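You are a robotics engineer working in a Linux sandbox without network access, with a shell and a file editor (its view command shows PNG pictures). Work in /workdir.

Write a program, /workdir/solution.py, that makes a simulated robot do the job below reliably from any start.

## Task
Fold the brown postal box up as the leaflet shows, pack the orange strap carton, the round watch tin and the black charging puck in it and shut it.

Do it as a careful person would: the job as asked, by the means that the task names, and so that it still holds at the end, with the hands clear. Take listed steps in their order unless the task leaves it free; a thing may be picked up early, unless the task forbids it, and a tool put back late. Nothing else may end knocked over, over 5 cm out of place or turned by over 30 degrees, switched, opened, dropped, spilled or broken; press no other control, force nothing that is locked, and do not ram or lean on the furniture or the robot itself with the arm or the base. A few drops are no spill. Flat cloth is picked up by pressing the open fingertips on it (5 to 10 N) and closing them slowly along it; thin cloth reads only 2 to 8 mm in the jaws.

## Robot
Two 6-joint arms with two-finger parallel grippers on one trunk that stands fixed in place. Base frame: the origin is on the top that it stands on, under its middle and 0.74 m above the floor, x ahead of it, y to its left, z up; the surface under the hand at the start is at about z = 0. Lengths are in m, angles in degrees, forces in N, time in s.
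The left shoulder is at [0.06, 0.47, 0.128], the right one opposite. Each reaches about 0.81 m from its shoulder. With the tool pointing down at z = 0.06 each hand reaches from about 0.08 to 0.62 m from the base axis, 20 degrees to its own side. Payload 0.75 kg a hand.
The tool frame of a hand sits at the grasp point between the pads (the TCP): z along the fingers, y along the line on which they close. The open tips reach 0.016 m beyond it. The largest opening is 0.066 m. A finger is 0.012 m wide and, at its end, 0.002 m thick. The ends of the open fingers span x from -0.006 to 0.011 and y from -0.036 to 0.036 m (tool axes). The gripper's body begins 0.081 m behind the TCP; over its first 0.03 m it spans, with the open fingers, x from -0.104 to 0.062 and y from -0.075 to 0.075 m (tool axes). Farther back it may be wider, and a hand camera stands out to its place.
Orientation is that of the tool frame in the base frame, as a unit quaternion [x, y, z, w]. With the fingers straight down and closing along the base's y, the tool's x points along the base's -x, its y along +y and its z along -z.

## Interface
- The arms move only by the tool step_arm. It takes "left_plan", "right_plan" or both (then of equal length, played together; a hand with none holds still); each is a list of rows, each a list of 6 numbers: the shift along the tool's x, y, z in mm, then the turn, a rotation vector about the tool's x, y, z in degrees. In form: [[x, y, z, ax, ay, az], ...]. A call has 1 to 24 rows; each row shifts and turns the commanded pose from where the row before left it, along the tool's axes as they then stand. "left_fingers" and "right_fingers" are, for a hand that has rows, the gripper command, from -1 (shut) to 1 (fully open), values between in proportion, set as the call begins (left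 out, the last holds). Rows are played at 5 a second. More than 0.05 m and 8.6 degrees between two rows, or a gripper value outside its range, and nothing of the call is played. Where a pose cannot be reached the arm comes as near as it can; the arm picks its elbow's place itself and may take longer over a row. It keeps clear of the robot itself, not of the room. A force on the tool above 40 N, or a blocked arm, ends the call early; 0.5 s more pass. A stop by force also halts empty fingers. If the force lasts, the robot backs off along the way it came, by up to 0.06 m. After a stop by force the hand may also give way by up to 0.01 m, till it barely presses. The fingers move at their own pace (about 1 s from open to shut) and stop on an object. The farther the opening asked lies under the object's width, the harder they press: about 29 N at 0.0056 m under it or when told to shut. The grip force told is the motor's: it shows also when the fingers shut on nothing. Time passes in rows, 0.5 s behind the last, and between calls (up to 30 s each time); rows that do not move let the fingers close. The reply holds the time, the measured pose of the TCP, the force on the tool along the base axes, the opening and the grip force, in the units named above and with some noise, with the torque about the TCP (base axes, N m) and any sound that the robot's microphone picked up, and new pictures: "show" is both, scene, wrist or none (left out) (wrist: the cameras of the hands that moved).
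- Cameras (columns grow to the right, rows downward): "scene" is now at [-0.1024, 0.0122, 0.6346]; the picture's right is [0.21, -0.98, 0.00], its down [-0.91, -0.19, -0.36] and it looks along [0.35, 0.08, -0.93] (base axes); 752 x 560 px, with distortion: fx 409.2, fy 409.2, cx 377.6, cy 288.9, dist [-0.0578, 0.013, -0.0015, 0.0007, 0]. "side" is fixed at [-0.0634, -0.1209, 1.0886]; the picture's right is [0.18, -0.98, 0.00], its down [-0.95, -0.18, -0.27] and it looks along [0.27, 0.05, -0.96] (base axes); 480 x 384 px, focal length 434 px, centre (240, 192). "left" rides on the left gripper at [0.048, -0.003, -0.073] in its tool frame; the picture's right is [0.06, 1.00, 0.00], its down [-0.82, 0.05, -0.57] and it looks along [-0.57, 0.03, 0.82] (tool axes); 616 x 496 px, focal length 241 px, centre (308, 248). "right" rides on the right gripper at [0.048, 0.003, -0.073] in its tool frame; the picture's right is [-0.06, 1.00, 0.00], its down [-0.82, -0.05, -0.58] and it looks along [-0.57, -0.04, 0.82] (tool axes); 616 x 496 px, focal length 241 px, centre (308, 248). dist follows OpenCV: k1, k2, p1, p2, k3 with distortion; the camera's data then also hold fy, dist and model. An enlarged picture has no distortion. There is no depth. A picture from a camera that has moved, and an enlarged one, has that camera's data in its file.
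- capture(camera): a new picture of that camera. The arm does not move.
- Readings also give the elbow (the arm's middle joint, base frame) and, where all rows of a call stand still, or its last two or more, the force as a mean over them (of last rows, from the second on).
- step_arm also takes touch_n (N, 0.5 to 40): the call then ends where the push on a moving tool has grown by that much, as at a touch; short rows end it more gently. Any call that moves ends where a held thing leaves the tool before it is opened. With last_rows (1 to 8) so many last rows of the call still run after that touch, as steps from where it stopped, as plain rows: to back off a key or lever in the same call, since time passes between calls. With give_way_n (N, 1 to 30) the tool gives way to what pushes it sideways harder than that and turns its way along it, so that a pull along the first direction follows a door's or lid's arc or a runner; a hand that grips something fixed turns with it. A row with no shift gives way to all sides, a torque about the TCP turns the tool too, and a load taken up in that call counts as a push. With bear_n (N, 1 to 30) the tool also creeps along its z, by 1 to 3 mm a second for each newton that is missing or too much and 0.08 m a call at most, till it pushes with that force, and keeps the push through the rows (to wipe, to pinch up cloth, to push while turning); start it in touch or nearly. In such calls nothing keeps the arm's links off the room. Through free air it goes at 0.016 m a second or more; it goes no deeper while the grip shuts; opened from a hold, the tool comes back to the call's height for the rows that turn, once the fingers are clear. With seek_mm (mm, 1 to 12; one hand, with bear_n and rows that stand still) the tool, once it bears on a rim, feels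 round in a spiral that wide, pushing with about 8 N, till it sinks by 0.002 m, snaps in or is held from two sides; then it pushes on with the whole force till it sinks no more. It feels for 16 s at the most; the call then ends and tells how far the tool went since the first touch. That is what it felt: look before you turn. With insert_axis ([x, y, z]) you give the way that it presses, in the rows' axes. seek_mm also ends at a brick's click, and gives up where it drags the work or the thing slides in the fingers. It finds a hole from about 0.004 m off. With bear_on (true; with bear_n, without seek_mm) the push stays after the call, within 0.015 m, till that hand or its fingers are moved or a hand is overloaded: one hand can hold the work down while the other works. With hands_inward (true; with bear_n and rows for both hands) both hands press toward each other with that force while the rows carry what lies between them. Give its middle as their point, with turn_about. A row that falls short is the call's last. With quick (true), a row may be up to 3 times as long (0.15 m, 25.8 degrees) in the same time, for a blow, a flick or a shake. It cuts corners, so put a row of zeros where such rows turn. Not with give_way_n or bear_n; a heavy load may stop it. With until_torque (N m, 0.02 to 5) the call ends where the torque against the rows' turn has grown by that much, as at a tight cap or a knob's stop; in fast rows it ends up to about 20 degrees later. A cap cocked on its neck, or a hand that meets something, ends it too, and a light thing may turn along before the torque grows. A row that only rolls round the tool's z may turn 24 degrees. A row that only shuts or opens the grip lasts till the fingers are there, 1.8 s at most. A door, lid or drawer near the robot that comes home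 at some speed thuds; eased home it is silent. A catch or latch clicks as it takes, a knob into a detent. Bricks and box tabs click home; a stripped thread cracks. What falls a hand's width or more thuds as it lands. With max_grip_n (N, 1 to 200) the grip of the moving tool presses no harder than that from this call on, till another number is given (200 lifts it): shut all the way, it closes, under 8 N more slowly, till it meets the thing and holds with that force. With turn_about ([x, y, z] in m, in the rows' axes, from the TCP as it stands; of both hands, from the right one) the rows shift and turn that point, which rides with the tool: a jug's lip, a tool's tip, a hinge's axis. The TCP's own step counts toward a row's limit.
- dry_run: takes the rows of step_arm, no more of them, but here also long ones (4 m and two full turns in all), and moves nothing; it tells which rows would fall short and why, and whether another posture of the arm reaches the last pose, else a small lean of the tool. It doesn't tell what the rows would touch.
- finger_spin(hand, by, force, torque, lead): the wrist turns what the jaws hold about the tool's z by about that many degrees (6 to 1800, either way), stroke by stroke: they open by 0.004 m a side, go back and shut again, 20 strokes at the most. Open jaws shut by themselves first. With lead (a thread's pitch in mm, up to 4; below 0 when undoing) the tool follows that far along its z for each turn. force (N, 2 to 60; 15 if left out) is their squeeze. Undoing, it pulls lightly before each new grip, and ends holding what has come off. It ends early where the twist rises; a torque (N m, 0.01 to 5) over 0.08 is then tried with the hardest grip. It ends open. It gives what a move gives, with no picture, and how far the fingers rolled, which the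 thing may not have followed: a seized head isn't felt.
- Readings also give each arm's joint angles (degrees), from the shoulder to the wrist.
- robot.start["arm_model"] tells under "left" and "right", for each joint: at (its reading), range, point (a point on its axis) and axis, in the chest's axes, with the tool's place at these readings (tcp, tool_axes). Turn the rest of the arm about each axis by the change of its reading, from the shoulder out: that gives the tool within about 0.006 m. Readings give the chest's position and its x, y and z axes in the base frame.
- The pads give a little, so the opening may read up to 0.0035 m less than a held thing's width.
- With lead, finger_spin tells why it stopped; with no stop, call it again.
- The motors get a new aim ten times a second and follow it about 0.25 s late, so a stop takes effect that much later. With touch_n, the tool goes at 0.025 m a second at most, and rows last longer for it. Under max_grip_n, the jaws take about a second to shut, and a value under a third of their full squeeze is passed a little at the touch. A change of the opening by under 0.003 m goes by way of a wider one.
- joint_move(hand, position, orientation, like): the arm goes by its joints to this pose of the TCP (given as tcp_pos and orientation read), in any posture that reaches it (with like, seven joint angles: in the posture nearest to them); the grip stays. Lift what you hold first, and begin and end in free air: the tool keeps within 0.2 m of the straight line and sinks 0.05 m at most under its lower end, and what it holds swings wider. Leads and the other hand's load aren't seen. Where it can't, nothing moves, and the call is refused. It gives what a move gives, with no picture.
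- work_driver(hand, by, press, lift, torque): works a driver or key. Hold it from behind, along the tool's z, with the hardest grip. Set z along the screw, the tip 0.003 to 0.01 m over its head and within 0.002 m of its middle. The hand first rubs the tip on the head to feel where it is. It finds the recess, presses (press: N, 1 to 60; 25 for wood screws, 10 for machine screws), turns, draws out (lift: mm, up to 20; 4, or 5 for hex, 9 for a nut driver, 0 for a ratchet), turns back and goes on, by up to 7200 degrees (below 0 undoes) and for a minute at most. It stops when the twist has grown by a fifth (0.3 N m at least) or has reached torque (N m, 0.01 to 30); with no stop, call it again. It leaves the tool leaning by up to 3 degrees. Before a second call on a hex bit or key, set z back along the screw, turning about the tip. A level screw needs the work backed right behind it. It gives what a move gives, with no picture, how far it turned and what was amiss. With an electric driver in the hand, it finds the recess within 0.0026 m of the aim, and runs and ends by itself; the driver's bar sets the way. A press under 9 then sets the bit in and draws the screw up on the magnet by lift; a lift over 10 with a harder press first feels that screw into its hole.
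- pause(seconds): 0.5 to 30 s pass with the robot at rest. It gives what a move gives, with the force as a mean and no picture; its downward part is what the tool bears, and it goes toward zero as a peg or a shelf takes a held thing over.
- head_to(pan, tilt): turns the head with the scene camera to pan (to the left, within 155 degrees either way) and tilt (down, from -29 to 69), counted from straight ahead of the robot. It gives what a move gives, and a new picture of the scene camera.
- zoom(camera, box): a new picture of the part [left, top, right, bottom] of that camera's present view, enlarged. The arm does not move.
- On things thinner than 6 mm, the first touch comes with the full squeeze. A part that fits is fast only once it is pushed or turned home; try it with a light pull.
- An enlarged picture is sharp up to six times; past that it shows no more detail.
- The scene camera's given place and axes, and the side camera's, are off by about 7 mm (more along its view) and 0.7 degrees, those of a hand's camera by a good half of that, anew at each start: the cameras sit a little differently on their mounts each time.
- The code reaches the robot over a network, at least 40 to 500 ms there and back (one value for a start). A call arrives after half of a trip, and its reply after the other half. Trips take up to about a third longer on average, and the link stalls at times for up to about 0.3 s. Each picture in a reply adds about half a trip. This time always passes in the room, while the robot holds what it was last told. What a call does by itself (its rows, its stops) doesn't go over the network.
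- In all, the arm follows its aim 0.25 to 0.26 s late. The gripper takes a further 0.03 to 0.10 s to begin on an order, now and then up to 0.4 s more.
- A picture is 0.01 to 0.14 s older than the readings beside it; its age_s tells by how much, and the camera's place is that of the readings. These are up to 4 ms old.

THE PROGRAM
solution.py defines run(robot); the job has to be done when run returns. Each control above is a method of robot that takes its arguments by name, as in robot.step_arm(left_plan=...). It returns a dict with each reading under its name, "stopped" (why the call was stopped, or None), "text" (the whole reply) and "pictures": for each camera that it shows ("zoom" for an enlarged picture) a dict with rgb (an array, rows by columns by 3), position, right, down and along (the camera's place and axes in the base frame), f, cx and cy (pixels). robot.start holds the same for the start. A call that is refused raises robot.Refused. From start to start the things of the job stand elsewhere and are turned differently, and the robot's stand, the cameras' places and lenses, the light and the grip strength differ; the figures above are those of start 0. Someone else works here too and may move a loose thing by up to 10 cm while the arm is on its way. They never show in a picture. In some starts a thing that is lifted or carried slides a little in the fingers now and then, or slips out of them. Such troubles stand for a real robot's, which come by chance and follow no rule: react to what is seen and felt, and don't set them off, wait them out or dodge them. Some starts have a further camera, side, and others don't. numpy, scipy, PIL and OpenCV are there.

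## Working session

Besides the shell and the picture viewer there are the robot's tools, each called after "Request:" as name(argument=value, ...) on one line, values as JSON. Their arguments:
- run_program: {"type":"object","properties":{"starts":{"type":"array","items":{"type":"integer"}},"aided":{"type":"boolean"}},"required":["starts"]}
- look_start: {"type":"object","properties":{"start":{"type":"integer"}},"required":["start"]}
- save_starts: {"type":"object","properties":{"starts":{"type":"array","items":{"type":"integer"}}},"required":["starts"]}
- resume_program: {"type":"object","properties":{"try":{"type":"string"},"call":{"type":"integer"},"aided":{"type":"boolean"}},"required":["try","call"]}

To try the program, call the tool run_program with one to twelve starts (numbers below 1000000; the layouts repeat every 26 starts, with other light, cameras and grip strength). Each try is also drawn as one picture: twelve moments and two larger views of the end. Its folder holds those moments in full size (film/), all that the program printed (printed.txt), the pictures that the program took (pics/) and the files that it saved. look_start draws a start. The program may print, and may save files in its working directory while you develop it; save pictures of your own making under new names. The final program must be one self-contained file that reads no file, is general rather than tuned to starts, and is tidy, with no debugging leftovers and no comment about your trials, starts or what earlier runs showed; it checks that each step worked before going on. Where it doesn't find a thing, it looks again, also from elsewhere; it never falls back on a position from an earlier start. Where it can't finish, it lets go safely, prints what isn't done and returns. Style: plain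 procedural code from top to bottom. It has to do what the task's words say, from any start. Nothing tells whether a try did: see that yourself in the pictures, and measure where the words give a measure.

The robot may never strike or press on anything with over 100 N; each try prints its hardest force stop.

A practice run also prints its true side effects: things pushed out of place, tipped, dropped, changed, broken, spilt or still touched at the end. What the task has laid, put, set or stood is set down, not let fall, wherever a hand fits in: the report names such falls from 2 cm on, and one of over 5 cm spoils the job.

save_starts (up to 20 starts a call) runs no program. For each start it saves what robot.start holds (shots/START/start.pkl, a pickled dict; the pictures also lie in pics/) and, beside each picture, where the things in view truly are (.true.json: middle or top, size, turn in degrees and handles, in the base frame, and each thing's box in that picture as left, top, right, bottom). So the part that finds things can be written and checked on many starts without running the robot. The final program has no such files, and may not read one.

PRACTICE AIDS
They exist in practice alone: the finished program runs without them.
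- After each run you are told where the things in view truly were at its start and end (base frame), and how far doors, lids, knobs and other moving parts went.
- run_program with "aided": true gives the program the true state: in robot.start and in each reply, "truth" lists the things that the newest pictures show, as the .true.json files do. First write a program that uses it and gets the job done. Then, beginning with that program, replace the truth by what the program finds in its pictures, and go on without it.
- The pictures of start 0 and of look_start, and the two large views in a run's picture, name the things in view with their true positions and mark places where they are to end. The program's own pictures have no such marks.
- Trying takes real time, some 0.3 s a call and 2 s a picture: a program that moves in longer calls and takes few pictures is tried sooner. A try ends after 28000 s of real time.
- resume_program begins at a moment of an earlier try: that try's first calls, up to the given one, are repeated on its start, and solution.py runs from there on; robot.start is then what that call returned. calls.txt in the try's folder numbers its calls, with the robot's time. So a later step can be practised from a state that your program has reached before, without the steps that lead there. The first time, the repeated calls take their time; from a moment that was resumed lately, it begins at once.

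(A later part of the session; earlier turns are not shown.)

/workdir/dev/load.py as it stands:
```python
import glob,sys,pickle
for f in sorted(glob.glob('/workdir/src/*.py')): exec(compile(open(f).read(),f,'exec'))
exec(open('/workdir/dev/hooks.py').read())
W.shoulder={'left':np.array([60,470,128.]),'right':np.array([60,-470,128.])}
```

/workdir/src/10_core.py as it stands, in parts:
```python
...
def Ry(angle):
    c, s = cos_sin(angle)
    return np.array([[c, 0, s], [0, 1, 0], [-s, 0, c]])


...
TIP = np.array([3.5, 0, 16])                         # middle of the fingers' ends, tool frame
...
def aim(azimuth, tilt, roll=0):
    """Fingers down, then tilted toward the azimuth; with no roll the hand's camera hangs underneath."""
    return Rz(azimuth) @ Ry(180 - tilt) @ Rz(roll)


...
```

```bash
cd /workdir && cat src/30_box.py src/40_fold.py exp.py build.py dev/hooks.py dev/dry.py
```

```text
# ---------------------------------------------------------------- the box's model

def mirrored(half):
    return half + [(-x, y) for x, y in half[::-1]]


def make_panels():
    """Each panel's parent, a point on its hinge, the way it extends from there, and its outline when flat."""
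    panels = {
        'floor': (None, None, None, mirrored([(86.5, -71.5), (86.5, 71.5)])),
        'front': ('floor', (0, -71.5), -Y, mirrored([(87.8, -119.7), (87.8, -71.5)])),
        'top': ('front', (0, -119.7), -Y, mirrored([(84, -126.5), (84, -119.7)])),
        'inner': ('top', (0, -126.5), -Y, mirrored([(80.6, -172.3), (84, -126.5)])),
        'back': ('floor', (0, 71.5), Y, mirrored([(86.4, 71.5), (86.4, 119.5)])),
        'lid': ('back', (0, 119.5), Y, mirrored([(82, 119.5), (82, 252.6)])),
        'flap': ('lid', (0, 252.6), Y, mirrored([(77, 252.6), (65.1, 291.6)]))}
    for s in (-1, 1):
        for name, parent, hinge, way, outline in [
                ('side', 'floor', (86.5, 0), s * X, [(86.5, -68.3), (134.3, -68.3), (134.3, 68.3), (86.5, 68.3)]),
                ('front ear', ('side', s), (86.5, -68.3), -Y, [(89.7, -68.3)] + HALF_OUTLINE[1]),
                ('back ear', ('side', s), (86.5, 68.3), Y, HALF_OUTLINE[3] + [(89.7, 68.3)]),
                ('wing', 'lid', (81.7, 200), s * X, [(81.7, 126)] + HALF_OUTLINE[4][:8])]:
            panels[name, s] = (parent, (s * hinge[0], hinge[1]), way, [(s * x, y) for x, y in outline])
    return panels


PANELS = make_panels()


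def flat_hinge(name):
    """A frame on the hinge of the flat panel: the panel lies along -x and folds up about y."""
    _, (x, y), way, _ = PANELS[name]
    return pose([x, y, THICK / 2], np.stack([-way, np.cross(way, Z), Z], 1))


def folded(name, angles):
    """What takes a panel's points from their flat places to their folded ones, in the box frame."""
    if name == 'floor':
        return np.eye(4)
    hinge = flat_hinge(name)
    return folded(PANELS[name][0], angles) @ hinge @ pose([0, 0, 0], Ry(angles[name])) @ inv(hinge)


def hinge_frame(name):
    """The hinge's frame as it now stands in the base frame, fixed to the panel's parent."""
    return W.box @ folded(PANELS[name][0], W.angle) @ flat_hinge(name)


def width_of(name):
    outline = np.array([[x, y, 0] for x, y in PANELS[name][3]])
    return -apply(inv(flat_hinge(name)), outline)[:, 0].min()

# ---------------------------------------------------------------- folding

def away(hand):
    """The azimuth in the box frame along which this hand reaches in: the front hand toward the lid."""
    return 90 if hand == W.front else -90


def rest(*hands, rise=60):
    """Take the hands straight up, and then out of the head camera's way."""
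    go({hand: [shifted(hand, [0, 0, rise]), home(hand)] for hand in hands}, speed=30, spin=8)


def slide_box(x, y, swing, front_spot):
    """Press the fingertips of both hands on the card, and slide it to that place in front of the robot."""
    target = flat_pose(x, y * W.side, 90 + W.side * (90 + swing))
    spots = {W.front: [0, front_spot, THICK], W.back: [0, 175, THICK]}
    for _ in range(3):
        if max(np.linalg.norm(apply(target, p) - apply(W.box, p)) for p in spots.values()) < 9:
            return

        def finger(hand, frame, height=0, force=(0, 0, 0)):
            return at(spots[hand] + Z * height, aim(away(hand), 25), CORNER, force, frame)
        go({hand: [finger(hand, W.box, 110), finger(hand, W.box, 12)] for hand in HANDS}, speed=30,
           grip={hand: 50 for hand in HANDS})
        pull = {hand: 1.5 * target[:3, :3].T @ unit(apply(target, p) - apply(W.box, p)) for hand, p in spots.items()}
        go({hand: [finger(hand, W.box), finger(hand, W.box, 0, -9 * Z), finger(hand, target, 0, pull[hand] - 9 * Z),
                   finger(hand, target, 0, -6 * Z), finger(hand, target, 6)] for hand in HANDS}, speed=7, spin=2)
        rest(*HANDS)
        W.box = target
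        look()


def jaws(hand, name, along=0):
    """Waypoint makers for jaws that close across a hinge, leaning over its parent panel by the given angle."""
    frame = hinge_frame(name)
    reach = frame[:3, :3].T @ (frame[:3, 3] - W.shoulder[hand] + [60, 0, 0])
    sign = np.sign(reach[1])

    def by_inner_tip(x, z, lean, width, force=(0, 0, 0)):
        return at([x, along, z], Ry(lean) @ aim(90 * sign, 0), TIP - Y * sign * width / 2, force, frame)

    def by_middle(radius, lean, aside=0, force=(0, 0, 0)):
        return at(Ry(lean) @ [aside, along, radius], Ry(lean) @ aim(90 * sign, 0), TIP, force, frame)
    return by_inner_tip, by_middle


def pry_up(hand, name, lean, along=0, inside=6.5):
    """One fingertip presses on the card beside the hinge; the other grips the flat panel's edge and lifts it."""
    tip, _ = jaws(hand, name, along)
    span, top = width_of(name) + inside, THICK / 2
    wide, level = min(span + 12, OPEN), -np.degrees(2.65 / span)
    press, push = np.array([0, 0, -26]), np.array([5, 0, -26])
    go({hand: [tip(inside, 100, level, wide), tip(inside, 10, level, wide)]}, speed=30, grip={hand: wide})
    settle(hand, within=1.5)
    go({hand: [tip(inside, top, level, wide), tip(inside, top, level, wide, press)]}, speed=3)
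    go({hand: [tip(inside, top, level, span, press)]}, speed=1.5, grip={hand: span - 24}, wait=1, max_grip_n=7)
    trace(hand, 'pinched')
    go({hand: [tip(inside, top, 0, span, push)]}, spin=1.5)
    go({hand: [tip(inside, top, 10, span, push), tip(inside, top, lean, span - 2, push)]}, spin=2.5, max_grip_n=13)
    trace(hand, 'lifted')
    go({hand: [tip(inside - 4, top, lean, span - 8, .55 * press)]}, wait=15)
    go({hand: [tip(inside + 2, top + 4, lean, OPEN)]}, speed=3, grip={hand: OPEN}, max_grip_n=200)
    go({hand: [tip(inside + 2, 35, lean, OPEN)]}, speed=15)


def crease(hand, name, angle, along=0):
    """Take a raised panel flat between the jaws, bend it far over, and hold it there while the crease sets."""
    _, middle = jaws(hand, name, along)
    width, now = width_of(name), W.angle[name]
    lean = max(now - 90, -20)
    c, s = cos_sin(90 + lean - now)
    outer, inner = -width * s - 8, -15 * s / c + 10
    aside, press = (outer + inner) / 2, (0, 0, -6)
    go({hand: [middle(90, lean, aside), middle(45, lean, aside)]}, speed=30, grip={hand: inner - outer})
    settle(hand, within=2)
    go({hand: [middle(15, lean, aside)]}, speed=8)
    trace(hand, 'astride')
    go({hand: [middle(17, lean, 0, press)]}, speed=4, grip={hand: 0}, wait=3)
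    trace(hand, 'shut')
    go({hand: [middle(19, a, 0, press) for a in np.linspace(lean, angle - 90, 8)]}, speed=7, spin=5, wait=25)
    trace(hand, 'over')
    go({hand: [middle(19, a, 0, (0, 0, -3)) for a in np.linspace(angle - 90, -5, 6)]}, speed=7, spin=5)
    go({hand: [middle(21, -5)]}, grip={hand: 24}, wait=2)
    rest(hand)
def dry(**k):
    if DEV.fake:
        for n,v in k.items(): W.angle[NAMES[{b:a for a,b in SHORT.items()}[n]]]=v
def main(robot):
    for h in HANDS: W.arm[h].bias[:]=0
    W.angle={k:0. for k in PANELS if k!='floor'}; W.side=1; W.front,W.back=HANDS
    look('start',False)
    slide_box(163,-76,2,-90)
    h=W.back
    pry_up(h,('side',1),50); rest(h); dry(R=24); look('pry')
    crease(h,('side',1),138); dry(R=82); look('crease')
    mark('s1')
    slide_box(138,-76,4,-90)
    pry_up(h,('side',-1),50); rest(h); dry(L=24); look('pry')
    crease(h,('side',-1),138); dry(L=82); look('crease')
    mark('s2')
"""build.py exp.py [state.pkl]  -> solution.py (dev);  build.py final -> clean"""
import sys,glob,base64,zlib,pickle
src=''.join(open(f).read() for f in sorted(glob.glob('src/*.py')))
if sys.argv[1]=='final': out=src.rstrip()+'\n'
else:
    st=''
    if len(sys.argv)>2:
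        raw=open(sys.argv[2],'rb').read(); st=base64.b64encode(zlib.compress(raw)).decode(); print('resume call',pickle.loads(raw)[0])
    out=src+open('dev/hooks.py').read()+f'\nSTATE={st!r}\n'+open(sys.argv[1]).read()+'\ndef run(robot): dev_run(robot,main)\n'
compile(out,'s','exec'); open('solution.py','w').write(out)

# ======== dev hooks
import pickle, time, base64, zlib, traceback
np.set_printoptions(precision=1, suppress=True, linewidth=190)
DEV=SimpleNamespace(fake=False,trace=True,n=0,pics=[],log=[],shots=[])
class Proxy:
    def __init__(s,r): s._r=r
    def __getattr__(s,k):
        v=getattr(s._r,k)
        if k in ('start','Refused'): return v
        def f(**kw):
            DEV.n+=1; r=v(**kw)
            if 'text' in r and any(w in r['text'] for w in ('click','thud','crack','sound')): print('   SOUND',[l for l in r['text'].split('\n') if any(w in l for w in ('click','thud','crack','sound'))])
            return r
        return f
SHORT={'left side':'L','right side':'R','left front ear':'Lf','right front ear':'Rf','left back ear':'Lb','right back ear':'Rb','front wall':'F','wall top':'T','inner wall':'I','back wall':'B','lid':'lid','lid flap':'flap','left lid wing':'Lw','right lid wing':'Rw'}
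def truth(r,setB=False):
    if 'truth' not in r: return ''
    t={x['name']:x for x in r['truth']}; b=t.get('brown postal box'); s=''
    if b:
        B=flat_pose(b['centre'][0]*1000,b['centre'][1]*1000,b['yaw'])
        if not hasattr(W,'gauge'): W.gauge=W.box@inv(B)
        B=W.gauge@B; D=inv(W.box)@B
        if setB: W.box=B
        s='dbox %.0f,%.0f,%.0f%s '%(D[0,3],D[1,3],yaw_of(D),' TILT %s z%s'%(b['tilt'],b['centre'][2]) if b['tilt'] else '')
    return s+' '.join('%s=%.0f'%(v,t['brown postal box '+k]['now']) for k,v in SHORT.items() if 'brown postal box '+k in t and abs(t['brown postal box '+k]['now'])>.9)
def keep(im,tag):
    im=im[:,:,::-1].copy(); cv2.putText(im,tag,(10,30),0,1,(0,0,255),2); DEV.pics.append(im)
def peek(tag='',c=(0,0,20),w=110,setB=False,show=True):
    if DEV.fake: return
    u,v=pixels(W.scene,apply(inv(W.head)@W.box,c)); w=w*W.scene['f']/400
    z=W.robot.zoom(camera='scene',box=[int(u-w),int(v-w*.75),int(u+w),int(v+w*.75)])
    print('   #',tag,truth(z,setB))
    DEV.shots.append(dict(tag=tag,p=z['pictures']['zoom'],cam=W.head,truth=z.get('truth'),box=W.box,reply={k:v for k,v in W.reply.items() if k!='pictures'},tools={h:true_pose(h) for h in HANDS}))
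    if show: keep(z['pictures']['zoom']['rgb'],tag)
    return z
def tr(tag='',setB=False): peek(tag,setB=setB,show=False)
def hpeek(h,tag='',box=None):
    if DEV.fake: return
    z=W.robot.zoom(camera=h,box=box) if box else W.robot.capture(camera=h)
    p=z['pictures']['zoom' if box else h]; print('   #',tag,truth(z)); keep(p['rgb'],tag)
    DEV.shots.append(dict(tag=tag,p=p,cam=true_pose(h)@W.arm[h].mount,truth=z.get('truth'),box=W.box,tools={h:true_pose(h) for h in HANDS},reply={k:v for k,v in W.reply.items() if k!='pictures'}))
def tell(h,tag=''):
    g=W.arm[h].goal; T=true_pose(h)
    print(tag,h[0],W.reply['time'],'want',apply(inv(W.box)@g.T,g.point),'miss',miss(h),W.box[:3,:3].T@rotvec(T[:3,:3]@g.T[:3,:3].T),'F',W.box[:3,:3].T@W.reply[h+'_wrist_force'],'w %.1f g %.1f'%(opening(h),W.reply[h+'_finger_force']))
NAMES={'left side':('side',-1),'right side':('side',1),'left front ear':('front ear',-1),'right front ear':('front ear',1),'left back ear':('back ear',-1),'right back ear':('back ear',1),'front wall':'front','wall top':'top','inner wall':'inner','back wall':'back','lid':'lid','lid flap':'flap','left lid wing':('wing',-1),'right lid wing':('wing',1)}
def angs(a): return ' '.join('%s=%.0f'%(SHORT[k],a[v]) for k,v in NAMES.items() if abs(a.get(v,0))>1.5)
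def get_truth(show=None):
    """merged truth from a few zooms"""
    t={}; first=None
    for c,w in (((0,50,20),250),((0,-100,20),60),((0,210,40),70),((0,60,20),70)):
        u,v=pixels(W.scene,apply(inv(W.head)@W.box,c)); w=w*W.scene['f']/400
        z=W.robot.zoom(camera='scene',box=[int(max(0,u-w)),int(max(0,v-w*.75)),int(min(752,u+w)),int(min(560,v+w*.75))])
        first=first or z
        t.update({x['name']:x for x in z.get('truth',[])})
        if all('brown postal box '+k in t for k in NAMES) and 'brown postal box' in t: break
    a={v:t['brown postal box '+k]['now'] for k,v in NAMES.items() if 'brown postal box '+k in t}
    b=t.get('brown postal box'); B=None
    if b:
        B=flat_pose(b['centre'][0]*1000,b['centre'][1]*1000,b['yaw'])
        if not hasattr(W,'gauge'): W.gauge=W.box@inv(B)
        B=W.gauge@B
    return B,a,t,first
def tlook(tag='',show=True):
    if DEV.fake: return
    B,a,t,z=get_truth(); D=inv(W.box)@B
    DEV.shots.append(dict(tag=tag,p=z['pictures']['zoom'],cam=W.head,tbox=B,tang=dict(a),box=W.box,ang=dict(W.angle),tools={h:true_pose(h) for h in HANDS},truth=t))
    W.box=B; W.angle.update(a); b=t['brown postal box']
    print('LOOK',tag,W.reply['time'],'box %.0f,%.0f,%.0f moved %.0f,%.0f,%.0f'%(*B[:2,3],yaw_of(B)%360,*D[:2,3],yaw_of(D)),angs(a),'TILT %s'%b['tilt'] if b['tilt'] else '')
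    if show: keep(z['pictures']['zoom']['rgb'],tag)
look=tlook
def trace(h,tag,show=False):
    if DEV.fake or not DEV.trace: return
    z=W.robot.capture(camera=h)
    print('  ',tag,h[0],'miss',miss(h),'F',W.box[:3,:3].T@W.reply[h+'_wrist_force'],'w %.1f'%opening(h),truth(z))
    if show: keep(z['pictures'][h]['rgb'],tag)
def sheet(name='sheet.jpg',cols=3,w=520):
    a=[cv2.resize(x,(w,w*3//4),interpolation=cv2.INTER_AREA) for x in DEV.pics]
    while len(a)%cols: a.append(a[0]*0)
    if a: cv2.imwrite(name,np.vstack([np.hstack(a[i:i+cols]) for i in range(0,len(a),cols)]))
def mark(name):
    if DEV.fake: return
    W.reply=W.robot.pause(seconds=.5)
    d={k:v for k,v in vars(W).items() if k not in ('robot','reply')}
    if 'scene' in d: d['scene']=dict(d['scene'],rgb=np.zeros_like(d['scene']['rgb']))
    pickle.dump((DEV.n,d),open(f'state_{name}.pkl','wb')); print('== mark',name,'call',DEV.n,'t',W.reply['time'])
def dev_run(robot,main):
    try:
        robot=Proxy(robot)
        if STATE:
            DEV.n,d=pickle.loads(zlib.decompress(base64.b64decode(STATE))); vars(W).update(d); W.robot=robot; W.reply=robot.start
        main(robot)
    except Exception: print(traceback.format_exc()[-900:])
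    finally:
        sheet(); pickle.dump(DEV.shots,open('shots.pkl','wb'))
        print('.\n'*0)
"""python3 dev/dry.py state.pkl : run exp.py's main with a fake robot; report limits and clearances per source line"""
exec(open('/workdir/dev/load.py').read())
import inspect
from scipy.spatial import cKDTree
DEV.fake=True
n,d=pickle.load(open(sys.argv[1],'rb')); vars(W).update(d)
for h in HANDS: W.arm[h].bias[:]=0
def boxpts(x,y,z,g=8):
    ax=[np.linspace(a,b,max(2,int((b-a)/g)+1)) for a,b in (x,y,z)]; P=np.stack(np.meshgrid(*ax,indexing='ij'),-1); m=np.ones(P.shape[:3],bool); m[1:-1,1:-1,1:-1]=False; return P[m]
FIX=np.vstack([boxpts((-35,35),(-55,55),(-111,-78)),boxpts((-35,35),(-42,42),(-200,-111)),boxpts((35,62),(-18,18),(-95,-65)),boxpts((-104,-61),(-21,21),(-125,-85)),boxpts((-61,-35),(-15,15),(-125,-100))])
def fingers(w):
    return np.vstack([boxpts((-1.6-.17*d,8.7+.17*d),sorted((s*w/2,s*(w/2+2+.4*d))),(16-d,16-d+.01),5) for d in np.arange(0,95,5) for s in (-1,1)])
WID={h:66 for h in HANDS}; LOG={}
def cloud(h):
    a=W.arm[h]; T,p,_=chain(h,a.q+a.offset); f=apply(T,fingers(WID[h])); b=apply(T,FIX)
    return f,b,p
def panel_pts():
    out=[]
    for k,(_,_,_,o) in PANELS.items():
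        o=np.array(o); g=np.stack(np.meshgrid(np.arange(o[:,0].min(),o[:,0].max()+1,6),np.arange(o[:,1].min(),o[:,1].max()+1,6)),-1).reshape(-1,2)
        g=np.array([p for p in g if cv2.pointPolygonTest(o.astype(np.float32),tuple(map(float,p)),True)>-1]); 
        out.append((k,np.c_[g,np.full(len(g),1.5)]))
    return out
PP=panel_pts()
_nr=next_row; CNT=[0]
def next_row(h,goal):
    q0=W.arm[h].q.copy(); r=_nr(h,goal); a=W.arm[h]; CNT[0]+=1
    fr=[f for f in inspect.stack(0)[1:12] if f.function not in ('go','<dictcomp>','<listcomp>','settle','<module>')]
    key=(h,' < '.join('%s:%d'%(f.function,f.lineno) for f in fr[:3]))
    f,b,p=cloud(h); o=[x for x in HANDS if x!=h][0]; f2,b2,p2=cloud(o); al=np.vstack([f,b])
    lo=np.array([-175,-104,2,-175,-105,-175]);hi=np.array([175,70,178,175,126,175])
    card=np.vstack([apply(W.box@folded(k,W.angle),g) for k,g in PP])
    v=dict(lim=np.minimum(a.q-lo,hi-a.q).min(),sing=abs(a.q[4]),jump=-abs(a.q-q0).max()/r[1],ik=-np.linalg.norm(forward(h,a.q+a.offset)[:3,3]-goal.T[:3,3]),table=b[:,2].min(),
      hands=cKDTree(np.vstack([f2,b2])).query(al[::2])[0].min(),leaf=((312+al[:,2]*.577-al[:,0])*.866)[abs(al[:,1])<330].min(initial=999),
      post=(np.hypot(al[:,0]+al[:,2]*.16,al[:,1])-22).min(),card=cKDTree(card).query(b)[0].min(),base=min((np.hypot(*(al[al[:,2]<150][:,:2]-W.shoulder[x][:2]).T)-75).min(initial=999) for x in HANDS))
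    L=LOG.setdefault(key,dict(v))
    for k in v: L[k]=min(L[k],v[k])
    L['q']=a.q.copy()
    return r
class Fake:
    class Refused(Exception): pass
    t=0
    def rep(s):
        r={'stopped':None,'time':round(s.t,1),'text':''}
        for h in HANDS:
            q=W.arm[h].q; T=forward(h,q); sg=-1 if h=='left' else 1
            r.update({h+'_tcp_pos':T[:3,3]/1000,h+'_orientation':Rotation.from_matrix(T[:3,:3]).as_quat(),h+'_joint angles':[sg*q[0],q[1],0,q[2],sg*q[3],q[4],sg*q[5]],h+'_width':WID[h]/1000,h+'_wrist_force':np.zeros(3),h+'_finger_force':0})
        return r
    def step_arm(s,**k): s.t+=.8+.2*len(k.get('left_plan') or k['right_plan']); return s.rep()
    def pause(s,seconds): s.t+=seconds; return s.rep()
_go=go
def go(paths,*a,grip=None,**k):
    for h,w in (grip or {}).items():
        if w>WID[h] or not k.get('max_grip_n',200)<100: WID[h]=w
        else: WID[h]=w+22
    return _go(paths,*a,grip=grip,**k)
W.robot=Fake(); W.reply=W.robot.rep()
exec(compile(open(sys.argv[2] if len(sys.argv)>2 else '/workdir/exp.py').read(),'exp','exec'))
try: main(W.robot)
except Exception: print(traceback.format_exc()[-700:])
TH=dict(lim=6,sing=12,jump=-14,ik=-.5,table=12,hands=18,leaf=10,post=12,card=8,base=15)
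for (h,k),L in LOG.items():
    bad={a:round(float(L[a])) for a in TH if L[a]<TH[a]}
    if bad: print(h[0],k,bad,L['q'].round().astype(int).tolist())
print('time',W.robot.t)
```

```bash
cd /workdir && cat src/20_calib.py; ls v | head -50; ls runs
```

```text
# ---------------------------------------------------------------- cameras

def camera_pose(picture):
    u, _, v = np.linalg.svd(np.stack([picture['right'], picture['down'], picture['along']], 1))
    return pose(np.array(picture['position']) * 1000, u @ v)


def pixels(picture, points):
    """Pixels of points that are given in the camera's frame."""
    depth = np.maximum(points[..., 2], 1)
    x, y = points[..., 0] / depth, points[..., 1] / depth
    if picture.get('dist') is not None:
        k1, k2, p1, p2, k3 = picture['dist']
        r = np.minimum(x * x + y * y, 3)
        gain = 1 + r * (k1 + r * (k2 + r * k3))
        x, y = x * gain + 2 * p1 * x * y + p2 * (r + 2 * x * x), y * gain + p1 * (r + 2 * y * y) + 2 * p2 * x * y
    return np.stack([picture['cx'] + picture['f'] * x, picture['cy'] + picture['f'] * y], -1)


def sample(image, uv):
    return map_coordinates(image, [uv[..., 1], uv[..., 0]], order=1, mode='nearest')


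def in_view(picture, points, margin=5):
    uv, (height, width) = pixels(picture, points), picture['rgb'].shape[:2]
    return (points[..., 2] > 25) & (uv.min(-1) > margin) & (uv[..., 0] < width - margin) & (uv[..., 1] < height - margin)


def edge_normals(picture, T, points, along, outward):
    """Pixels of points on edges, and there the edges' outward normals in the picture."""
    uv = pixels(picture, apply(T, points))
    tangent = pixels(picture, apply(T, points + along * .5)) - uv
    normal = tangent[:, ::-1] * [1, -1] / (np.linalg.norm(tangent, axis=1)[:, None] + 1e-9)
    return uv, normal * np.sign((normal * (pixels(picture, apply(T, points + outward * .5)) - uv)).sum(1))[:, None]


def strongest(steps, slope, allowed, least):
    """For each row of slopes the place of its best peak, and whether there is one."""
    score = slope * allowed * np.exp(-.5 * (steps / steps[-1] / 1.2) ** 2)
    i, k = np.arange(len(score)), np.clip(score.argmax(1), 1, len(steps) - 2)
    before, peak, after = slope[i, k - 1], slope[i, k], slope[i, k + 1]
    place = steps[k] + .25 * (before - after) / np.minimum(before - 2 * peak + after, -1e-6)
    return place, (score[i, k] > least) & (peak >= before) & (peak >= after)


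def top_view(picture, camera, xs, ys, height):
    """The picture laid onto the level plane at that height; rows run along x, columns along y."""
    grid = np.stack([*np.meshgrid(xs, ys, indexing='ij'), np.full((len(xs), len(ys)), height)], -1)
    uv = pixels(picture, apply(inv(camera), grid)).astype(np.float32)
    return cv2.remap(picture['rgb'], uv[..., 0], uv[..., 1], cv2.INTER_LINEAR).astype(np.float32)


# ---------------------------------------------------------------- the flat blank, and calibration on it

HALF_OUTLINE = [
    [(0, -172.3), (30.2, -172.3), (31.7, -175.3), (64, -175.3), (65.5, -172.3), (80.6, -172.3), (84, -126.5), (84, -119.7)],
    [(89.7, -127.9), (122.6, -127.9), (132.6, -108.2), (132.6, -68.3)], [(134.3, -68.3), (134.3, 68.3)],
    [(132.5, 68.3), (132.5, 104.4), (122.5, 124), (89.7, 124)],
    [(88, 128.3), (93, 131.5), (100, 138), (108, 147.5), (115, 158), (121.6, 170.2), (121.6, 230.1), (82, 244.6),
     (82, 252.6), (77, 252.6), (65.1, 291.6), (0, 291.6)]]
SLOT = [(29.3, -67.1), (29.3, -62.4), (66, -62.4), (66, -67.1), (29.3, -67.1)]
FINGER_EDGES = [(8.7, 16), (-1.6, 16), (-6.7, -14)]  # x, z round the end of a finger's inner face
THICK = 3


def points_along(line, gap):
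    """Points on a polyline, away from its corners, and its direction at each."""
    points, along = [], []
    for a, b in zip(np.array(line, float), np.array(line[1:], float)):
        length = np.linalg.norm(b - a)
        count = int(max(1, (length - 3) // gap)) if length >= 7 else 0
        points += [a + (b - a) / length * (1.5 + (k + .5) / count * (length - 3)) for k in range(count)]
        along += [(b - a) / length] * count
    return np.array(points), np.array(along)


def fit_blank(picture, T, reaches):
    """The flat blank's pose in the camera's frame, from the guess T; and the edge points that agree with it."""
    points, along = map(np.vstack, zip(*[points_along(line, 4) for line in HALF_OUTLINE + [SLOT]]))
    points = np.c_[np.vstack([points, points * [-1, 1]]), np.full(2 * len(points), THICK)]
    along = np.c_[np.vstack([along, along * [1, -1]]), np.zeros(len(points))]
    rgb = picture['rgb'].astype(float)
    warmth, light = gaussian_filter(rgb[..., 0] - rgb[..., 2], .6), rgb.mean(2)
    for reach in reaches:
        uv, normal = edge_normals(picture, T, points, along, np.cross(along, Z))
        seen = in_view(picture, apply(T, points))
        if seen.sum() < 30:
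            return T, 0, 0
        steps = np.arange(-reach - 5, reach + 5.1, .5)
        lines = uv[:, None] + normal[:, None] * steps[:, None]
        warm, bright = sample(warmth, lines), sample(light, lines)
        card = max(np.percentile(warm[seen], 80), 1)
        on_card = warm[:, 4:-16] > .6 * card
        no_finger = bright[:, 20:] > .4 * np.percentile(bright[seen], 70)
        place, found = strongest(steps[10:-10], warm[:, 8:-12] - warm[:, 12:-8], on_card & no_finger, .2 * card)
        found &= seen
        hits = (uv + normal * place[:, None])[found]

        def misfit(x):
            across = ((pixels(picture, apply(twist(x) @ T, points[found])) - hits) * normal[found]).sum(1)
            return np.r_[across, x[:3] * .004 * reach, x[3:] * .01 * reach]
        fit = least_squares(misfit, np.zeros(6), loss='cauchy', f_scale=max(.4, reach / 6))
        T = twist(fit.x) @ T
    return T, int((abs(fit.fun[:-6]) < .7).sum()), int(found.sum())


def find_blank(picture):
    """The flat blank's pose in the base frame as the head camera shows it, or None."""
    cell, camera = 4, camera_pose(picture)
    xs, ys = np.arange(-250, 700, cell), np.arange(-560, 560, cell)
    view = top_view(picture, camera, xs, ys, THICK)
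    warmth = np.clip((view[..., 0] - view[..., 2]) / (view.sum(2) + 40), 0, .2)
    half = np.vstack(HALF_OUTLINE)
    outline = np.c_[np.vstack([half, half[::-1] * [-1, 1]]), np.zeros(2 * len(half))]
    best = (-np.inf, None)
    for yaw in range(0, 360, 3):
        shape = np.zeros((161, 161), np.uint8)
        cv2.fillPoly(shape, [np.round((outline @ Rz(yaw).T)[:, 1::-1] / cell + 80).astype(np.int32)], 1)
        rim = cv2.dilate(shape, np.ones((9, 9))) - shape
        score = cv2.matchTemplate(warmth, (shape / shape.sum() - rim / rim.sum()).astype(np.float32), cv2.TM_CCORR)
        i, j = np.unravel_index(score.argmax(), score.shape)
        best = max(best, (score[i, j], flat_pose(xs[i + 80], ys[j + 80], yaw)), key=lambda b: b[0])
    seen, agree, _ = fit_blank(picture, inv(camera) @ best[1], (10, 6, 3, 3))
    return on_table(camera, seen) if agree >= 150 else None


def on_table(camera, seen):
    """A pose seen by the camera, moved along the line of sight onto the table."""
    middle = camera @ seen
    ray = apply(middle, [0, 0, THICK]) - camera[:3, 3]
    x, y, _ = camera[:3, 3] + ray * (THICK - camera[2, 3]) / ray[2]
    return flat_pose(x, y, yaw_of(middle))


def fit_mount(pictures, mount):
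    """Where a hand's camera sits on its tool, from the open fingers' edges in its pictures."""
    line, along = points_along(FINGER_EDGES, 1.5)
    points = np.array([[x, s * OPEN / 2, z] for s in (-1, 1) for x, z in line])
    along = np.array([[x, 0, z] for s in (-1, 1) for x, z in along])
    inward = np.array([[0, -s, 0] for s in (-1, 1) for _ in line])
    picture, light = pictures[0], gaussian_filter(np.mean([p['rgb'].mean(2) for p in pictures], 0), .6)
    shift = np.zeros(6)
    for reach in (30, 15, 8, 4, 3):
        uv, normal = edge_normals(picture, inv(mount @ twist(shift)), points, along, inward)
        steps = np.arange(-reach - 5, reach + 5.1, .5)
        bright = sample(light, uv[:, None] + normal[:, None] * steps[:, None])
        dark = bright[:, 4:-16] < .5 * np.percentile(bright, 90)
        place, found = strongest(steps[10:-10], bright[:, 12:-8] - bright[:, 8:-12], dark, 12)
        hits = (uv + normal * place[:, None])[found]

        def misfit(x):
            across = ((pixels(picture, apply(inv(mount @ twist(x)), points[found])) - hits) * normal[found]).sum(1)
            return np.r_[across, x[:3] * .02, x[3:] * 1.5]
        shift = least_squares(misfit, shift, loss='soft_l1', f_scale=.4).x
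    return mount @ twist(shift)


def fit_arms(views, box):
    """The joints' offsets, the cameras' turn about the fingertips and the blank's pose that explain the views."""
    def mount(hand, x):
        return pose(TIP) @ twist(np.r_[x[6:9], x[9:12]]) @ pose(-TIP) @ W.arm[hand].mount

    def misfit(x):
        errors, own = [], {hand: x[3 + 12 * i:15 + 12 * i] for i, hand in enumerate(HANDS)}
        for hand, q, seen in views:
            by_joints = forward(hand, q + own[hand][:6])
            by_camera = box @ flat_pose(*x[:3]) @ inv(seen) @ inv(mount(hand, own[hand]))
            errors.append(np.r_[apply(by_joints, TIP) - apply(by_camera, TIP),
                                4 * rotvec(by_joints[:3, :3] @ by_camera[:3, :3].T)])
        prior = [1, 1, 1, .3, .3, .3, 3, 3, 3, 2, 2, 2]
        return np.r_[np.ravel(errors), x[:3] * [.1, .1, 1], x[3:] * np.tile(prior, 2)]
    fit = least_squares(misfit, np.zeros(27), loss='soft_l1', f_scale=1)
    for i, hand in enumerate(HANDS):
        own = fit.x[3 + 12 * i:15 + 12 * i]
        W.arm[hand].offset, W.arm[hand].mount = own[:6], mount(hand, own)
        W.arm[hand].goal.T = forward(hand, W.arm[hand].q + own[:6])
    return box @ flat_pose(*fit.x[:3]), np.sqrt(np.mean(fit.fun[:-27] ** 2))


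def look_for_blank():
    """Find the flat blank with the head camera, turning the head if need be; leaves the head looking ahead."""
    for pan in (0, 0, 25, -25):
        W.reply = W.robot.head_to(pan=pan, tilt=68)
        box = find_blank(W.reply['pictures']['scene'])
        if box is not None:
            if pan:
                W.reply = W.robot.head_to(pan=0, tilt=68)
            return box
    raise Failed('the flat box was not found')


def calibrate():
    """Both hands look at the flat blank from several poses; that fixes the arms' and the cameras' errors."""
    looks = [(190, 120, 150, 60, 10, 0), (150, 110, 100, 100, 25, 45), (200, 100, 80, 75, 40, 0),
             (210, 120, 100, 60, 25, -45), (170, 130, 120, 110, 5, -30), (180, 90, 70, 85, 20, 10)]
    for _ in range(3):
        W.box = look_for_blank()
        middle = apply(W.box, [0, 40, 0])[1]
        views, pictures = [], {hand: [] for hand in HANDS}
        for x, y, z, azimuth, tilt, roll in looks:
            go({hand: [at([x, middle + s * y, z], aim(-s * azimuth, tilt, s * roll), frame=np.eye(4))]
                for hand, s in zip(HANDS, (1, -1))}, speed=30, spin=7, grip={hand: OPEN for hand in HANDS}, wait=1)
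            for hand in HANDS:
                picture = W.robot.capture(camera=hand)['pictures'][hand]
                pictures[hand].append(picture)
                W.arm[hand].mount = inv(read_pose(W.reply, hand)) @ camera_pose(picture)
                guess = inv(true_pose(hand) @ W.arm[hand].mount) @ W.box
                seen, agree, found = fit_blank(picture, guess, (40, 30, 20, 12, 6, 3, 3))
                if agree > max(70, .8 * found):
                    views.append((hand, read_joints(W.reply, hand), seen))
        go({hand: [shifted(hand, [0, 0, 50]), home(hand)] for hand in HANDS}, speed=35, spin=7)
        for hand in HANDS:
            W.arm[hand].mount = fit_mount(pictures[hand], W.arm[hand].mount)
        picture = W.robot.capture(camera='scene')['pictures']['scene']
        seen, agree, _ = fit_blank(picture, inv(camera_pose(picture)) @ W.box, (6, 3, 3))
        moved = np.linalg.norm(on_table(camera_pose(picture), seen) - W.box)
        if min(sum(view[0] == hand for view in views) for hand in HANDS) < 4 or agree < 150 or moved > 5:
            continue
        W.box, error = fit_arms(views, W.box)
        if error < 1.2:
            W.scene, W.head = picture, W.box @ inv(seen)
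            return
    raise Failed('the arms could not be calibrated on the flat box')

a.jpg
a.png
leaf1.jpg
leaf2.jpg
m0.jpg
m18.jpg
m9.jpg
z1.png
z2.png
z3.png
003_start0
004_start0
005_start0
005_start11
005_start19
006_start0
007_start0
007_start11
007_start19
008_start0
009_start0
010_start0
011_start0
012_start0
013_start0
014_start0
015_start0
016_start0
017_start0
018_start0
```

View /workdir/start0/pics/000_scene.png

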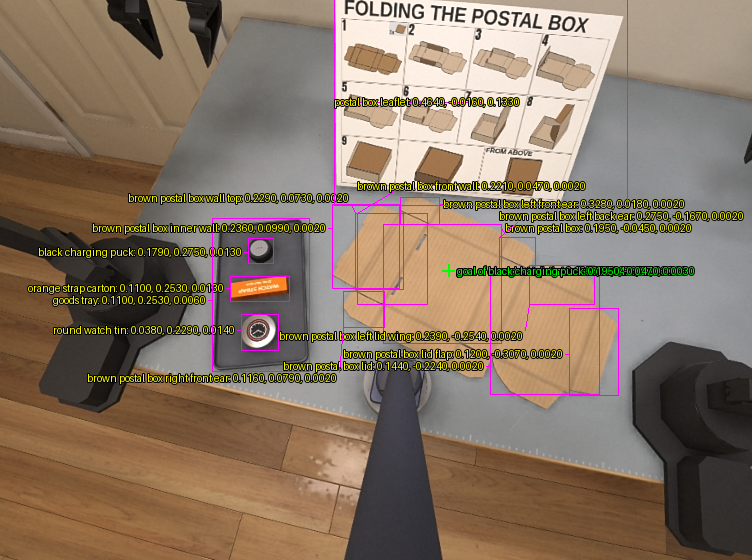

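View /workdir/v/leaf1.jpg

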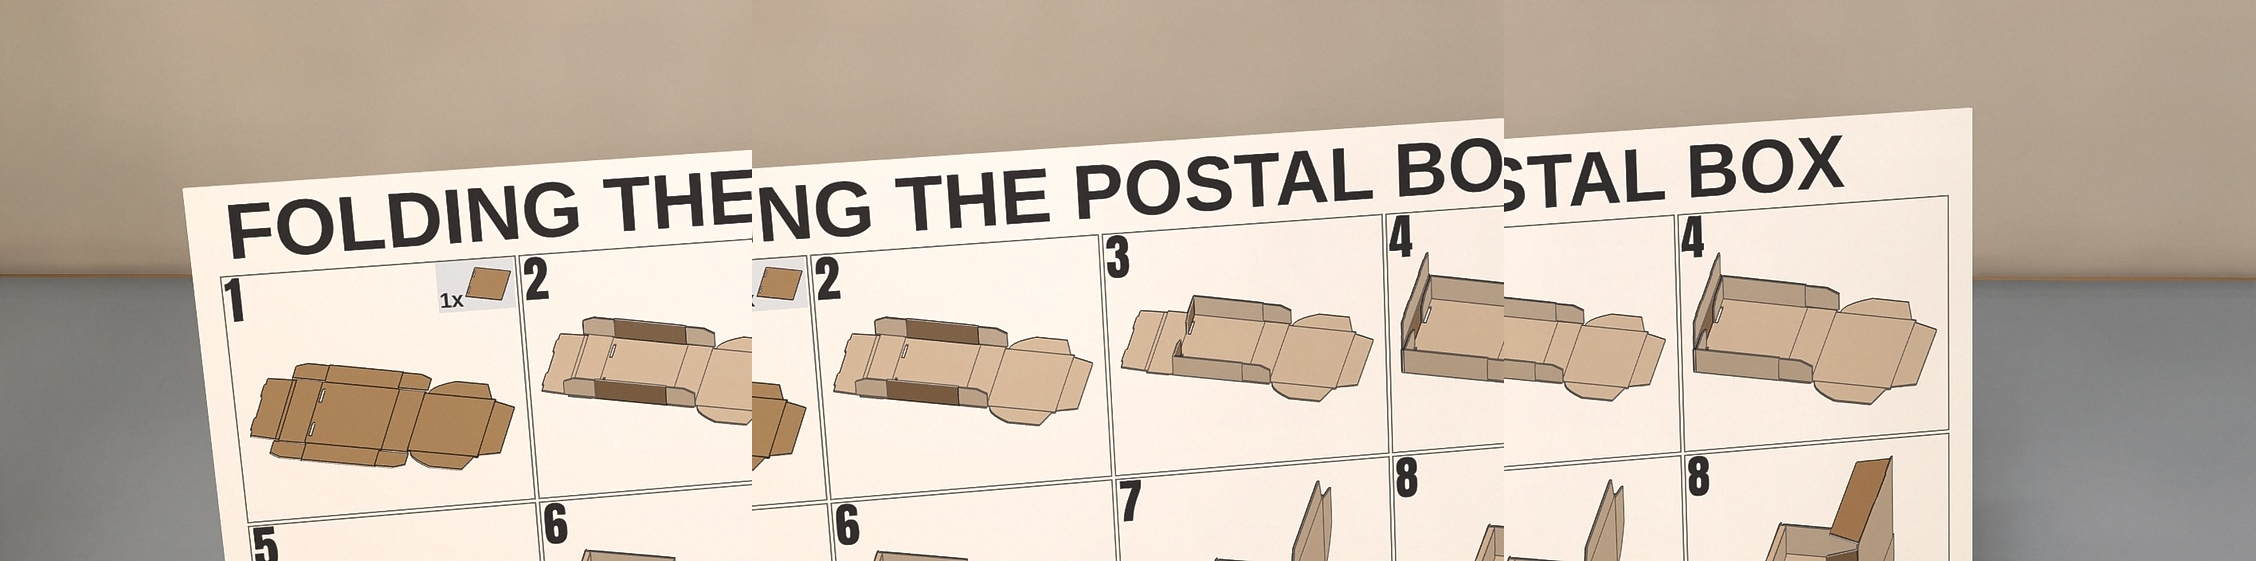

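```bash
cd /workdir && python3 -c "
import json
d=json.load(open('shots/0/pics/000_scene.true.json')) if __import__('os').path.exists('shots/0/pics/000_scene.true.json') else None
import glob;print(glob.glob('shots/0/*'),glob.glob('shots/0/pics/*'))
for x in (d if isinstance(d,list) else d.get('things',d)): print(x)
" | cut -c1-420
```

```text
['shots/0/start.pkl', 'shots/0/pics'] ['shots/0/pics/000_scene.png', 'shots/0/pics/000_left.json', 'shots/0/pics/000_left.png', 'shots/0/pics/000_side.true.json', 'shots/0/pics/000_scene.json', 'shots/0/pics/000_scene.true.json', 'shots/0/pics/000_right.true.json', 'shots/0/pics/000_right.png', 'shots/0/pics/000_left.true.json', 'shots/0/pics/000_side.json', 'shots/0/pics/000_right.json', 'shots/0/pics/000_side.png']
{'name': 'brown postal box', 'centre': [0.195, -0.045, 0.002], 'size': [0.173, 0.143, 0.003], 'yaw': 164.0, 'tilt': 0, 'foot_top_z': [0.0, 0.003], 'box': [383, 224, 501, 343]}
{'name': 'orange strap carton', 'centre': [0.11, 0.253, 0.013], 'size': [0.092, 0.026, 0.018], 'yaw': 111.0, 'tilt': 0, 'foot_top_z': [0.004, 0.022], 'box': [230, 276, 289, 301]}
{'name': 'brown postal box inside', 'top': [0.195, -0.047, 0.003], 'size': [0.146, 0.106], 'yaw': 164.0}
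{'name': 'round watch tin', 'centre': [0.038, 0.229, 0.014], 'size': [0.055, 0.055, 0.02], 'yaw': 108.0, 'tilt': 0, 'foot_top_z': [0.004, 0.024], 'box': [241, 314, 278, 350]}
{'name': 'black charging puck', 'centre': [0.179, 0.275, 0.013], 'size': [0.042, 0.042, 0.017], 'yaw': 108.0, 'tilt': 0, 'foot_top_z': [0.004, 0.021], 'box': [248, 238, 273, 263]}
{'name': 'brown postal box left lid wing', 'centre': [0.239, -0.254, 0.002], 'handles': [[0.25, -0.269, 0.002]], 'moves': 'turns', 'axis': [-0.27, -0.96, 0.0], 'pivot': [0.223, -0.247, 0.002], 'now': 0.0, 'shut_open': [90.0, 0.0], 'box': [529, 265, 594, 304]}
{'name': 'goods tray', 'centre': [0.11, 0.253, 0.006], 'size': [0.15, 0.26, 0.012], 'yaw': 108.0, 'tilt': 0, 'foot_top_z': [0.0, 0.012], 'box': [212, 218, 309, 371]}
{'name': 'brown postal box lid flap', 'centre': [0.12, -0.307, 0.002], 'handles': [[0.117, -0.319, 0.002]], 'moves': 'turns', 'axis': [-0.96, 0.27, 0.0], 'pivot': [0.126, -0.288, 0.002], 'now': 0.0, 'shut_open': [90.0, 0.0], 'box': [569, 308, 618, 395]}
{'name': 'brown postal box left back ear', 'centre': [0.275, -0.167, 0.002], 'handles': [[0.26, -0.184, 0.002]], 'moves': 'turns', 'axis': [-0.96, 0.27, 0.0], 'pivot': [0.283, -0.141, 0.002], 'now': 0.0, 'shut_open': [90.0, 0.0], 'box': [499, 237, 535, 269]}
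{'name': 'brown postal box inner wall', 'centre': [0.236, 0.099, 0.002], 'handles': [[0.241, 0.114, 0.002]], 'moves': 'turns', 'axis': [0.96, -0.27, 0.0], 'pivot': [0.23, 0.076, 0.002], 'now': 0.0, 'shut_open': [90.0, 0.0], 'box': [332, 204, 399, 288]}
{'name': 'brown postal box lid', 'centre': [0.144, -0.224, 0.002], 'moves': 'turns', 'axis': [-0.96, 0.27, 0.0], 'pivot': [0.162, -0.16, 0.002], 'now': 0.0, 'shut_open': [90.0, 0.0], 'box': [490, 271, 599, 394]}
{'name': 'brown postal box wall top', 'centre': [0.229, 0.073, 0.002], 'moves': 'turns', 'axis': [0.96, -0.27, 0.0], 'pivot': [0.228, 0.07, 0.002], 'now': -0.0, 'shut_open': [90.0, 0.0], 'box': [355, 213, 403, 289]}
{'name': 'brown postal box front wall', 'centre': [0.221, 0.047, 0.002], 'moves': 'turns', 'axis': [0.96, -0.27, 0.0], 'pivot': [0.215, 0.024, 0.002], 'now': -0.0, 'shut_open': [90.0, 0.0], 'box': [357, 213, 427, 304]}
{'name': 'brown postal box left front ear', 'centre': [0.328, 0.018, 0.002], 'handles': [[0.325, 0.043, 0.002]], 'moves': 'turns', 'axis': [0.96, -0.27, 0.0], 'pivot': [0.321, -0.01, 0.002], 'now': -0.0, 'shut_open': [90.0, 0.0], 'box': [400, 197, 439, 224]}
{'name': 'brown postal box right front ear', 'centre': [0.116, 0.079, 0.002], 'handles': [[0.126, 0.1, 0.002]], 'moves': 'turns', 'axis': [0.96, -0.27, 0.0], 'pivot': [0.107, 0.051, 0.002], 'now': -0.0, 'shut_open': [90.0, 0.0], 'box': [343, 291, 384, 327]}
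{'name': 'postal box leaflet', 'centre': [0.464, -0.016, 0.133], 'size': [0.42, 0.193, 0.265], 'yaw': -83.0, 'tilt': 0, 'foot_top_z': [0.0, 0.265], 'box': [334, -6, 627, 205]}
```

```bash
cd /workdir && python3 - <<'E'
s=open('src/40_fold.py').read()
s=s.replace("Ry(lean) @ aim(90 * sign, 0), TIP, force, frame)\n    return","Ry(lean) @ aim(90 * sign, 25), TIP, force, frame)\n    return")
open('src/40_fold.py','w').write(s)
E
python3 dev/dry.py runs/009_start0/state_cal.pkl && python3 build.py exp.py runs/009_start0/state_cal.pkl
```

```text
r crease:75 < main:11 {'post': 6} [106, 6, 126, -46, 35, 45]
r crease:77 < main:11 {'post': 6} [104, 10, 128, -53, 30, 52]
r crease:79 < main:11 {'post': 6} [100, 8, 129, -51, 29, 46]
r crease:81 < main:11 {'jump': -16} [60, 23, 119, 63, 61, -64]
r crease:77 < main:15 {'leaf': 10} [50, 25, 103, 38, 53, -62]
r crease:81 < main:15 {'jump': -22} [88, 17, 131, -100, 39, 71]
r crease:83 < main:15 {'jump': -16} [59, 15, 114, 29, 37, -55]
time 137.19999999999996
resume call 25
```

Request:
resume_program(try="009_start0", call=25, aided=true)

```text
start 0: the program ran to its end; ended at 196 s after 100 calls; force stops 0; side effects: none; picture: runs/019_start0/film.png
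truly, at the start (base frame, m): brown postal box middle [0.195, -0.045, 0.002], turned 164.0 degrees; orange strap carton middle [0.11, 0.253, 0.013], turned 111.0 degrees; brown postal box inside top [0.195, -0.047, 0.003], turned 164.0 degrees; round watch tin middle [0.038, 0.229, 0.014], turned 108.0 degrees; black charging puck middle [0.179, 0.275, 0.013], turned 108.0 degrees; brown postal box left lid wing middle [0.239, -0.254, 0.002], turned to 0.0 degrees (shut 90.0, open 0.0); goods tray middle [0.11, 0.253, 0.006], turned 108.0 degrees; brown postal box lid flap middle [0.12, -0.307, 0.002], turned to 0.0 degrees (shut 90.0, open 0.0); brown postal box left back ear middle [0.275, -0.167, 0.002], turned to 0.0 degrees (shut 90.0, open 0.0); brown postal box inner wall middle [0.236, 0.099, 0.002], turned to 0.0 degrees (shut 90.0, open 0.0); brown postal box lid middle [0.144, -0.224, 0.002], turned to 0.0 degrees (shut 90.0, open 0.0); brown postal box wall top middle [0.229, 0.073, 0.002], turned to -0.0 degrees (shut 90.0, open 0.0); brown postal box front wall middle [0.221, 0.047, 0.002], turned to -0.0 degrees (shut 90.0, open 0.0); brown postal box left front ear middle [0.328, 0.018, 0.002], turned to -0.0 degrees (shut 90.0, open 0.0); brown postal box right front ear middle [0.116, 0.079, 0.002], turned to -0.0 degrees (shut 90.0, open 0.0); postal box leaflet middle [0.464, -0.016, 0.133], turned -83.0 degrees
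truly, at the end (base frame, m): brown postal box middle [0.098, -0.087, 0.002], turned -174.0 degrees; orange strap carton middle [0.11, 0.253, 0.013], turned 111.0 degrees; brown postal box inside top [0.098, -0.088, 0.003], turned -174.0 degrees; round watch tin middle [0.038, 0.229, 0.014], turned 108.0 degrees; black charging puck middle [0.179, 0.275, 0.013], turned 108.0 degrees; brown postal box left side middle [0.208, -0.076, 0.004], turned to 6.0 degrees (shut 90.0, open 0.0); brown postal box left back ear middle [0.217, -0.171, 0.004], turned to 0.0 degrees (shut 90.0, open 0.0); brown postal box left front ear middle [0.198, 0.021, 0.004], turned to 0.0 degrees (shut 90.0, open 0.0); brown postal box back wall middle [0.107, -0.182, 0.002], turned to -0.0 degrees (shut 90.0, open 0.0); brown postal box front wall middle [0.088, 0.009, 0.002], turned to 0.1 degrees (shut 90.0, open 0.0); brown postal box left lid wing middle [0.216, -0.265, 0.002], turned to 0.2 degrees (shut 90.0, open 0.0); brown postal box wall top middle [0.086, 0.036, 0.002], turned to 0.1 degrees (shut 90.0, open 0.0); brown postal box inner wall middle [0.083, 0.063, 0.002], turned to 0.0 degrees (shut 90.0, open 0.0); brown postal box lid middle [0.116, -0.272, 0.002], turned to -0.0 degrees (shut 90.0, open 0.0); postal box leaflet middle [0.464, -0.016, 0.133], turned -83.0 degrees; brown postal box right side middle [-0.012, -0.097, 0.003], turned to 3.8 degrees (shut 90.0, open 0.0)
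truly, parts that move: brown postal box left lid wing turns from 90 (shut) to 0 (open) degrees: 0 at the start, 0 to 0.2 on the way, 0.2 at the end; brown postal box lid flap turns from 90 (shut) to 0 (open) degrees: 0 at the start, 0 to 0.2 on the way, 0.2 at the end; brown postal box left back ear turns from 90 (shut) to 0 (open) degrees: 0 at the start, 0 to 0 on the way, 0 at the end; brown postal box inner wall turns from 90 (shut) to 0 (open) degrees: 0 at the start, 0 to 0 on the way, 0 at the end; brown postal box lid turns from 90 (shut) to 0 (open) degrees: 0 at the start, -0.1 to 0.1 on the way, -0 at the end; brown postal box wall top turns from 90 (shut) to 0 (open) degrees: -0 at the start, -0 to 0.1 on the way, 0.1 at the end; brown postal box front wall turns from 90 (shut) to 0 (open) degrees: -0 at the start, -0 to 0.2 on the way, 0.1 at the end; brown postal box left front ear turns from 90 (shut) to 0 (open) degrees: -0 at the start, -0 to 0.1 on the way, 0 at the end
LOOK start 31.4 box 189,-43,164 moved 0,0,-0  
LOOK  44.6 box 175,-71,175 moved -12,-4,-7  
LOOK  57.0 box 171,-73,179 moved -8,-3,-3  
LOOK  69.0 box 169,-74,179 moved -6,-2,-3  
   pinched r miss [-0.1  8.1 -1. ] F [-1.2 -7.8 17.1] w 53.6 dbox 0,0,-0 
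   lifted r miss [-9.5  8.6 -7.8] F [ 3.4 -2.8 17.3] w 27.7 dbox -1,-0,1 R=4
LOOK pry 101.1 box 169,-75,180 moved -0,1,1  
   astride r miss [2.7 6.1 3.7] F [ 3.5  2.4 11.1] w 20.9 dbox 0,0,-0 R=4
   shut r miss [ 2.6 10.1 -3.2] F [ 1.2 -5.7 -4.9] w 0.0 dbox -9,2,-1 R=3
   over r miss [-1.3 10.5 -5.1] F [2.9 2.9 3.1] w 0.0 dbox -9,2,-1 R=3
LOOK crease 134.1 box 178,-77,179 moved -9,2,-1  
== mark s1 call 89 t 135.7
LOOK  148.3 box 146,-74,183 moved -8,-1,-1  
   pinched r miss [-0.8  4.4  0.5] F [-5.7 -7.   9.8] w 55.1 dbox -2,0,-0 R=4
   lifted r miss [14.1  6.9 -8. ] F [-4.6 -2.7 20.3] w 28.1 dbox 9,1,-1 L=5 R=4
LOOK pry 179.9 box 138,-74,183 moved 8,-0,-0 L=5 
   astride r miss [0.1 2.6 6.1] F [-3.6  0.5  9.9] w 29.5 dbox 0,0,-0 L=5 R=4
   shut r miss [2.  3.9 0.1] F [-6.4 -6.4 -0.8] w 6.1 dbox 38,7,2 L=17 R=4
 in dev_run
    main(robot)
    ~~~~^^^^^^^
  File "solution.py", line 765, in main
    crease(h,('side',-1),138); dry(L=82); look('crease')
    ~~~~~~^^^^^^^^^^^^^^^^^^^
  File "solution.py", line 648, in crease
    go({hand: [middle(19, a, 0, press) for a in np.linspace(lean, angle - 90, 8)]}, speed=7, spin=5, wait=25)
    ~~^^^^^^^^^^^^^^^^^^^^^^^^^^^^^^^^^^^^^^^^^^^^^^^^^^^^^^^^^^^^^^^^^^^^^^^^^^^^^^^^^^^^^^^^^^^^^^^^^^^^^^^
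  File "solution.py", line 223, in go
    play({hand: plan + [[0.] * 6] * wait for hand, plan in rows.items()}, grip, **options)
    ~~~~^^^^^^^^^^^^^^^^^^^^^^^^^^^^^^^^^^^^^^^^^^^^^^^^^^^^^^^^^^^^^^^^^^^^^^^^^^^^^^^^^^
  File "solution.py", line 231, in play
    raise Failed('the arm was stopped: ' + W.reply['stopped'])
<run_path>.Failed: the arm was stopped: stopped in row 6 (right hand): the held thing left the tool; the commanded pose is now the measured one
```

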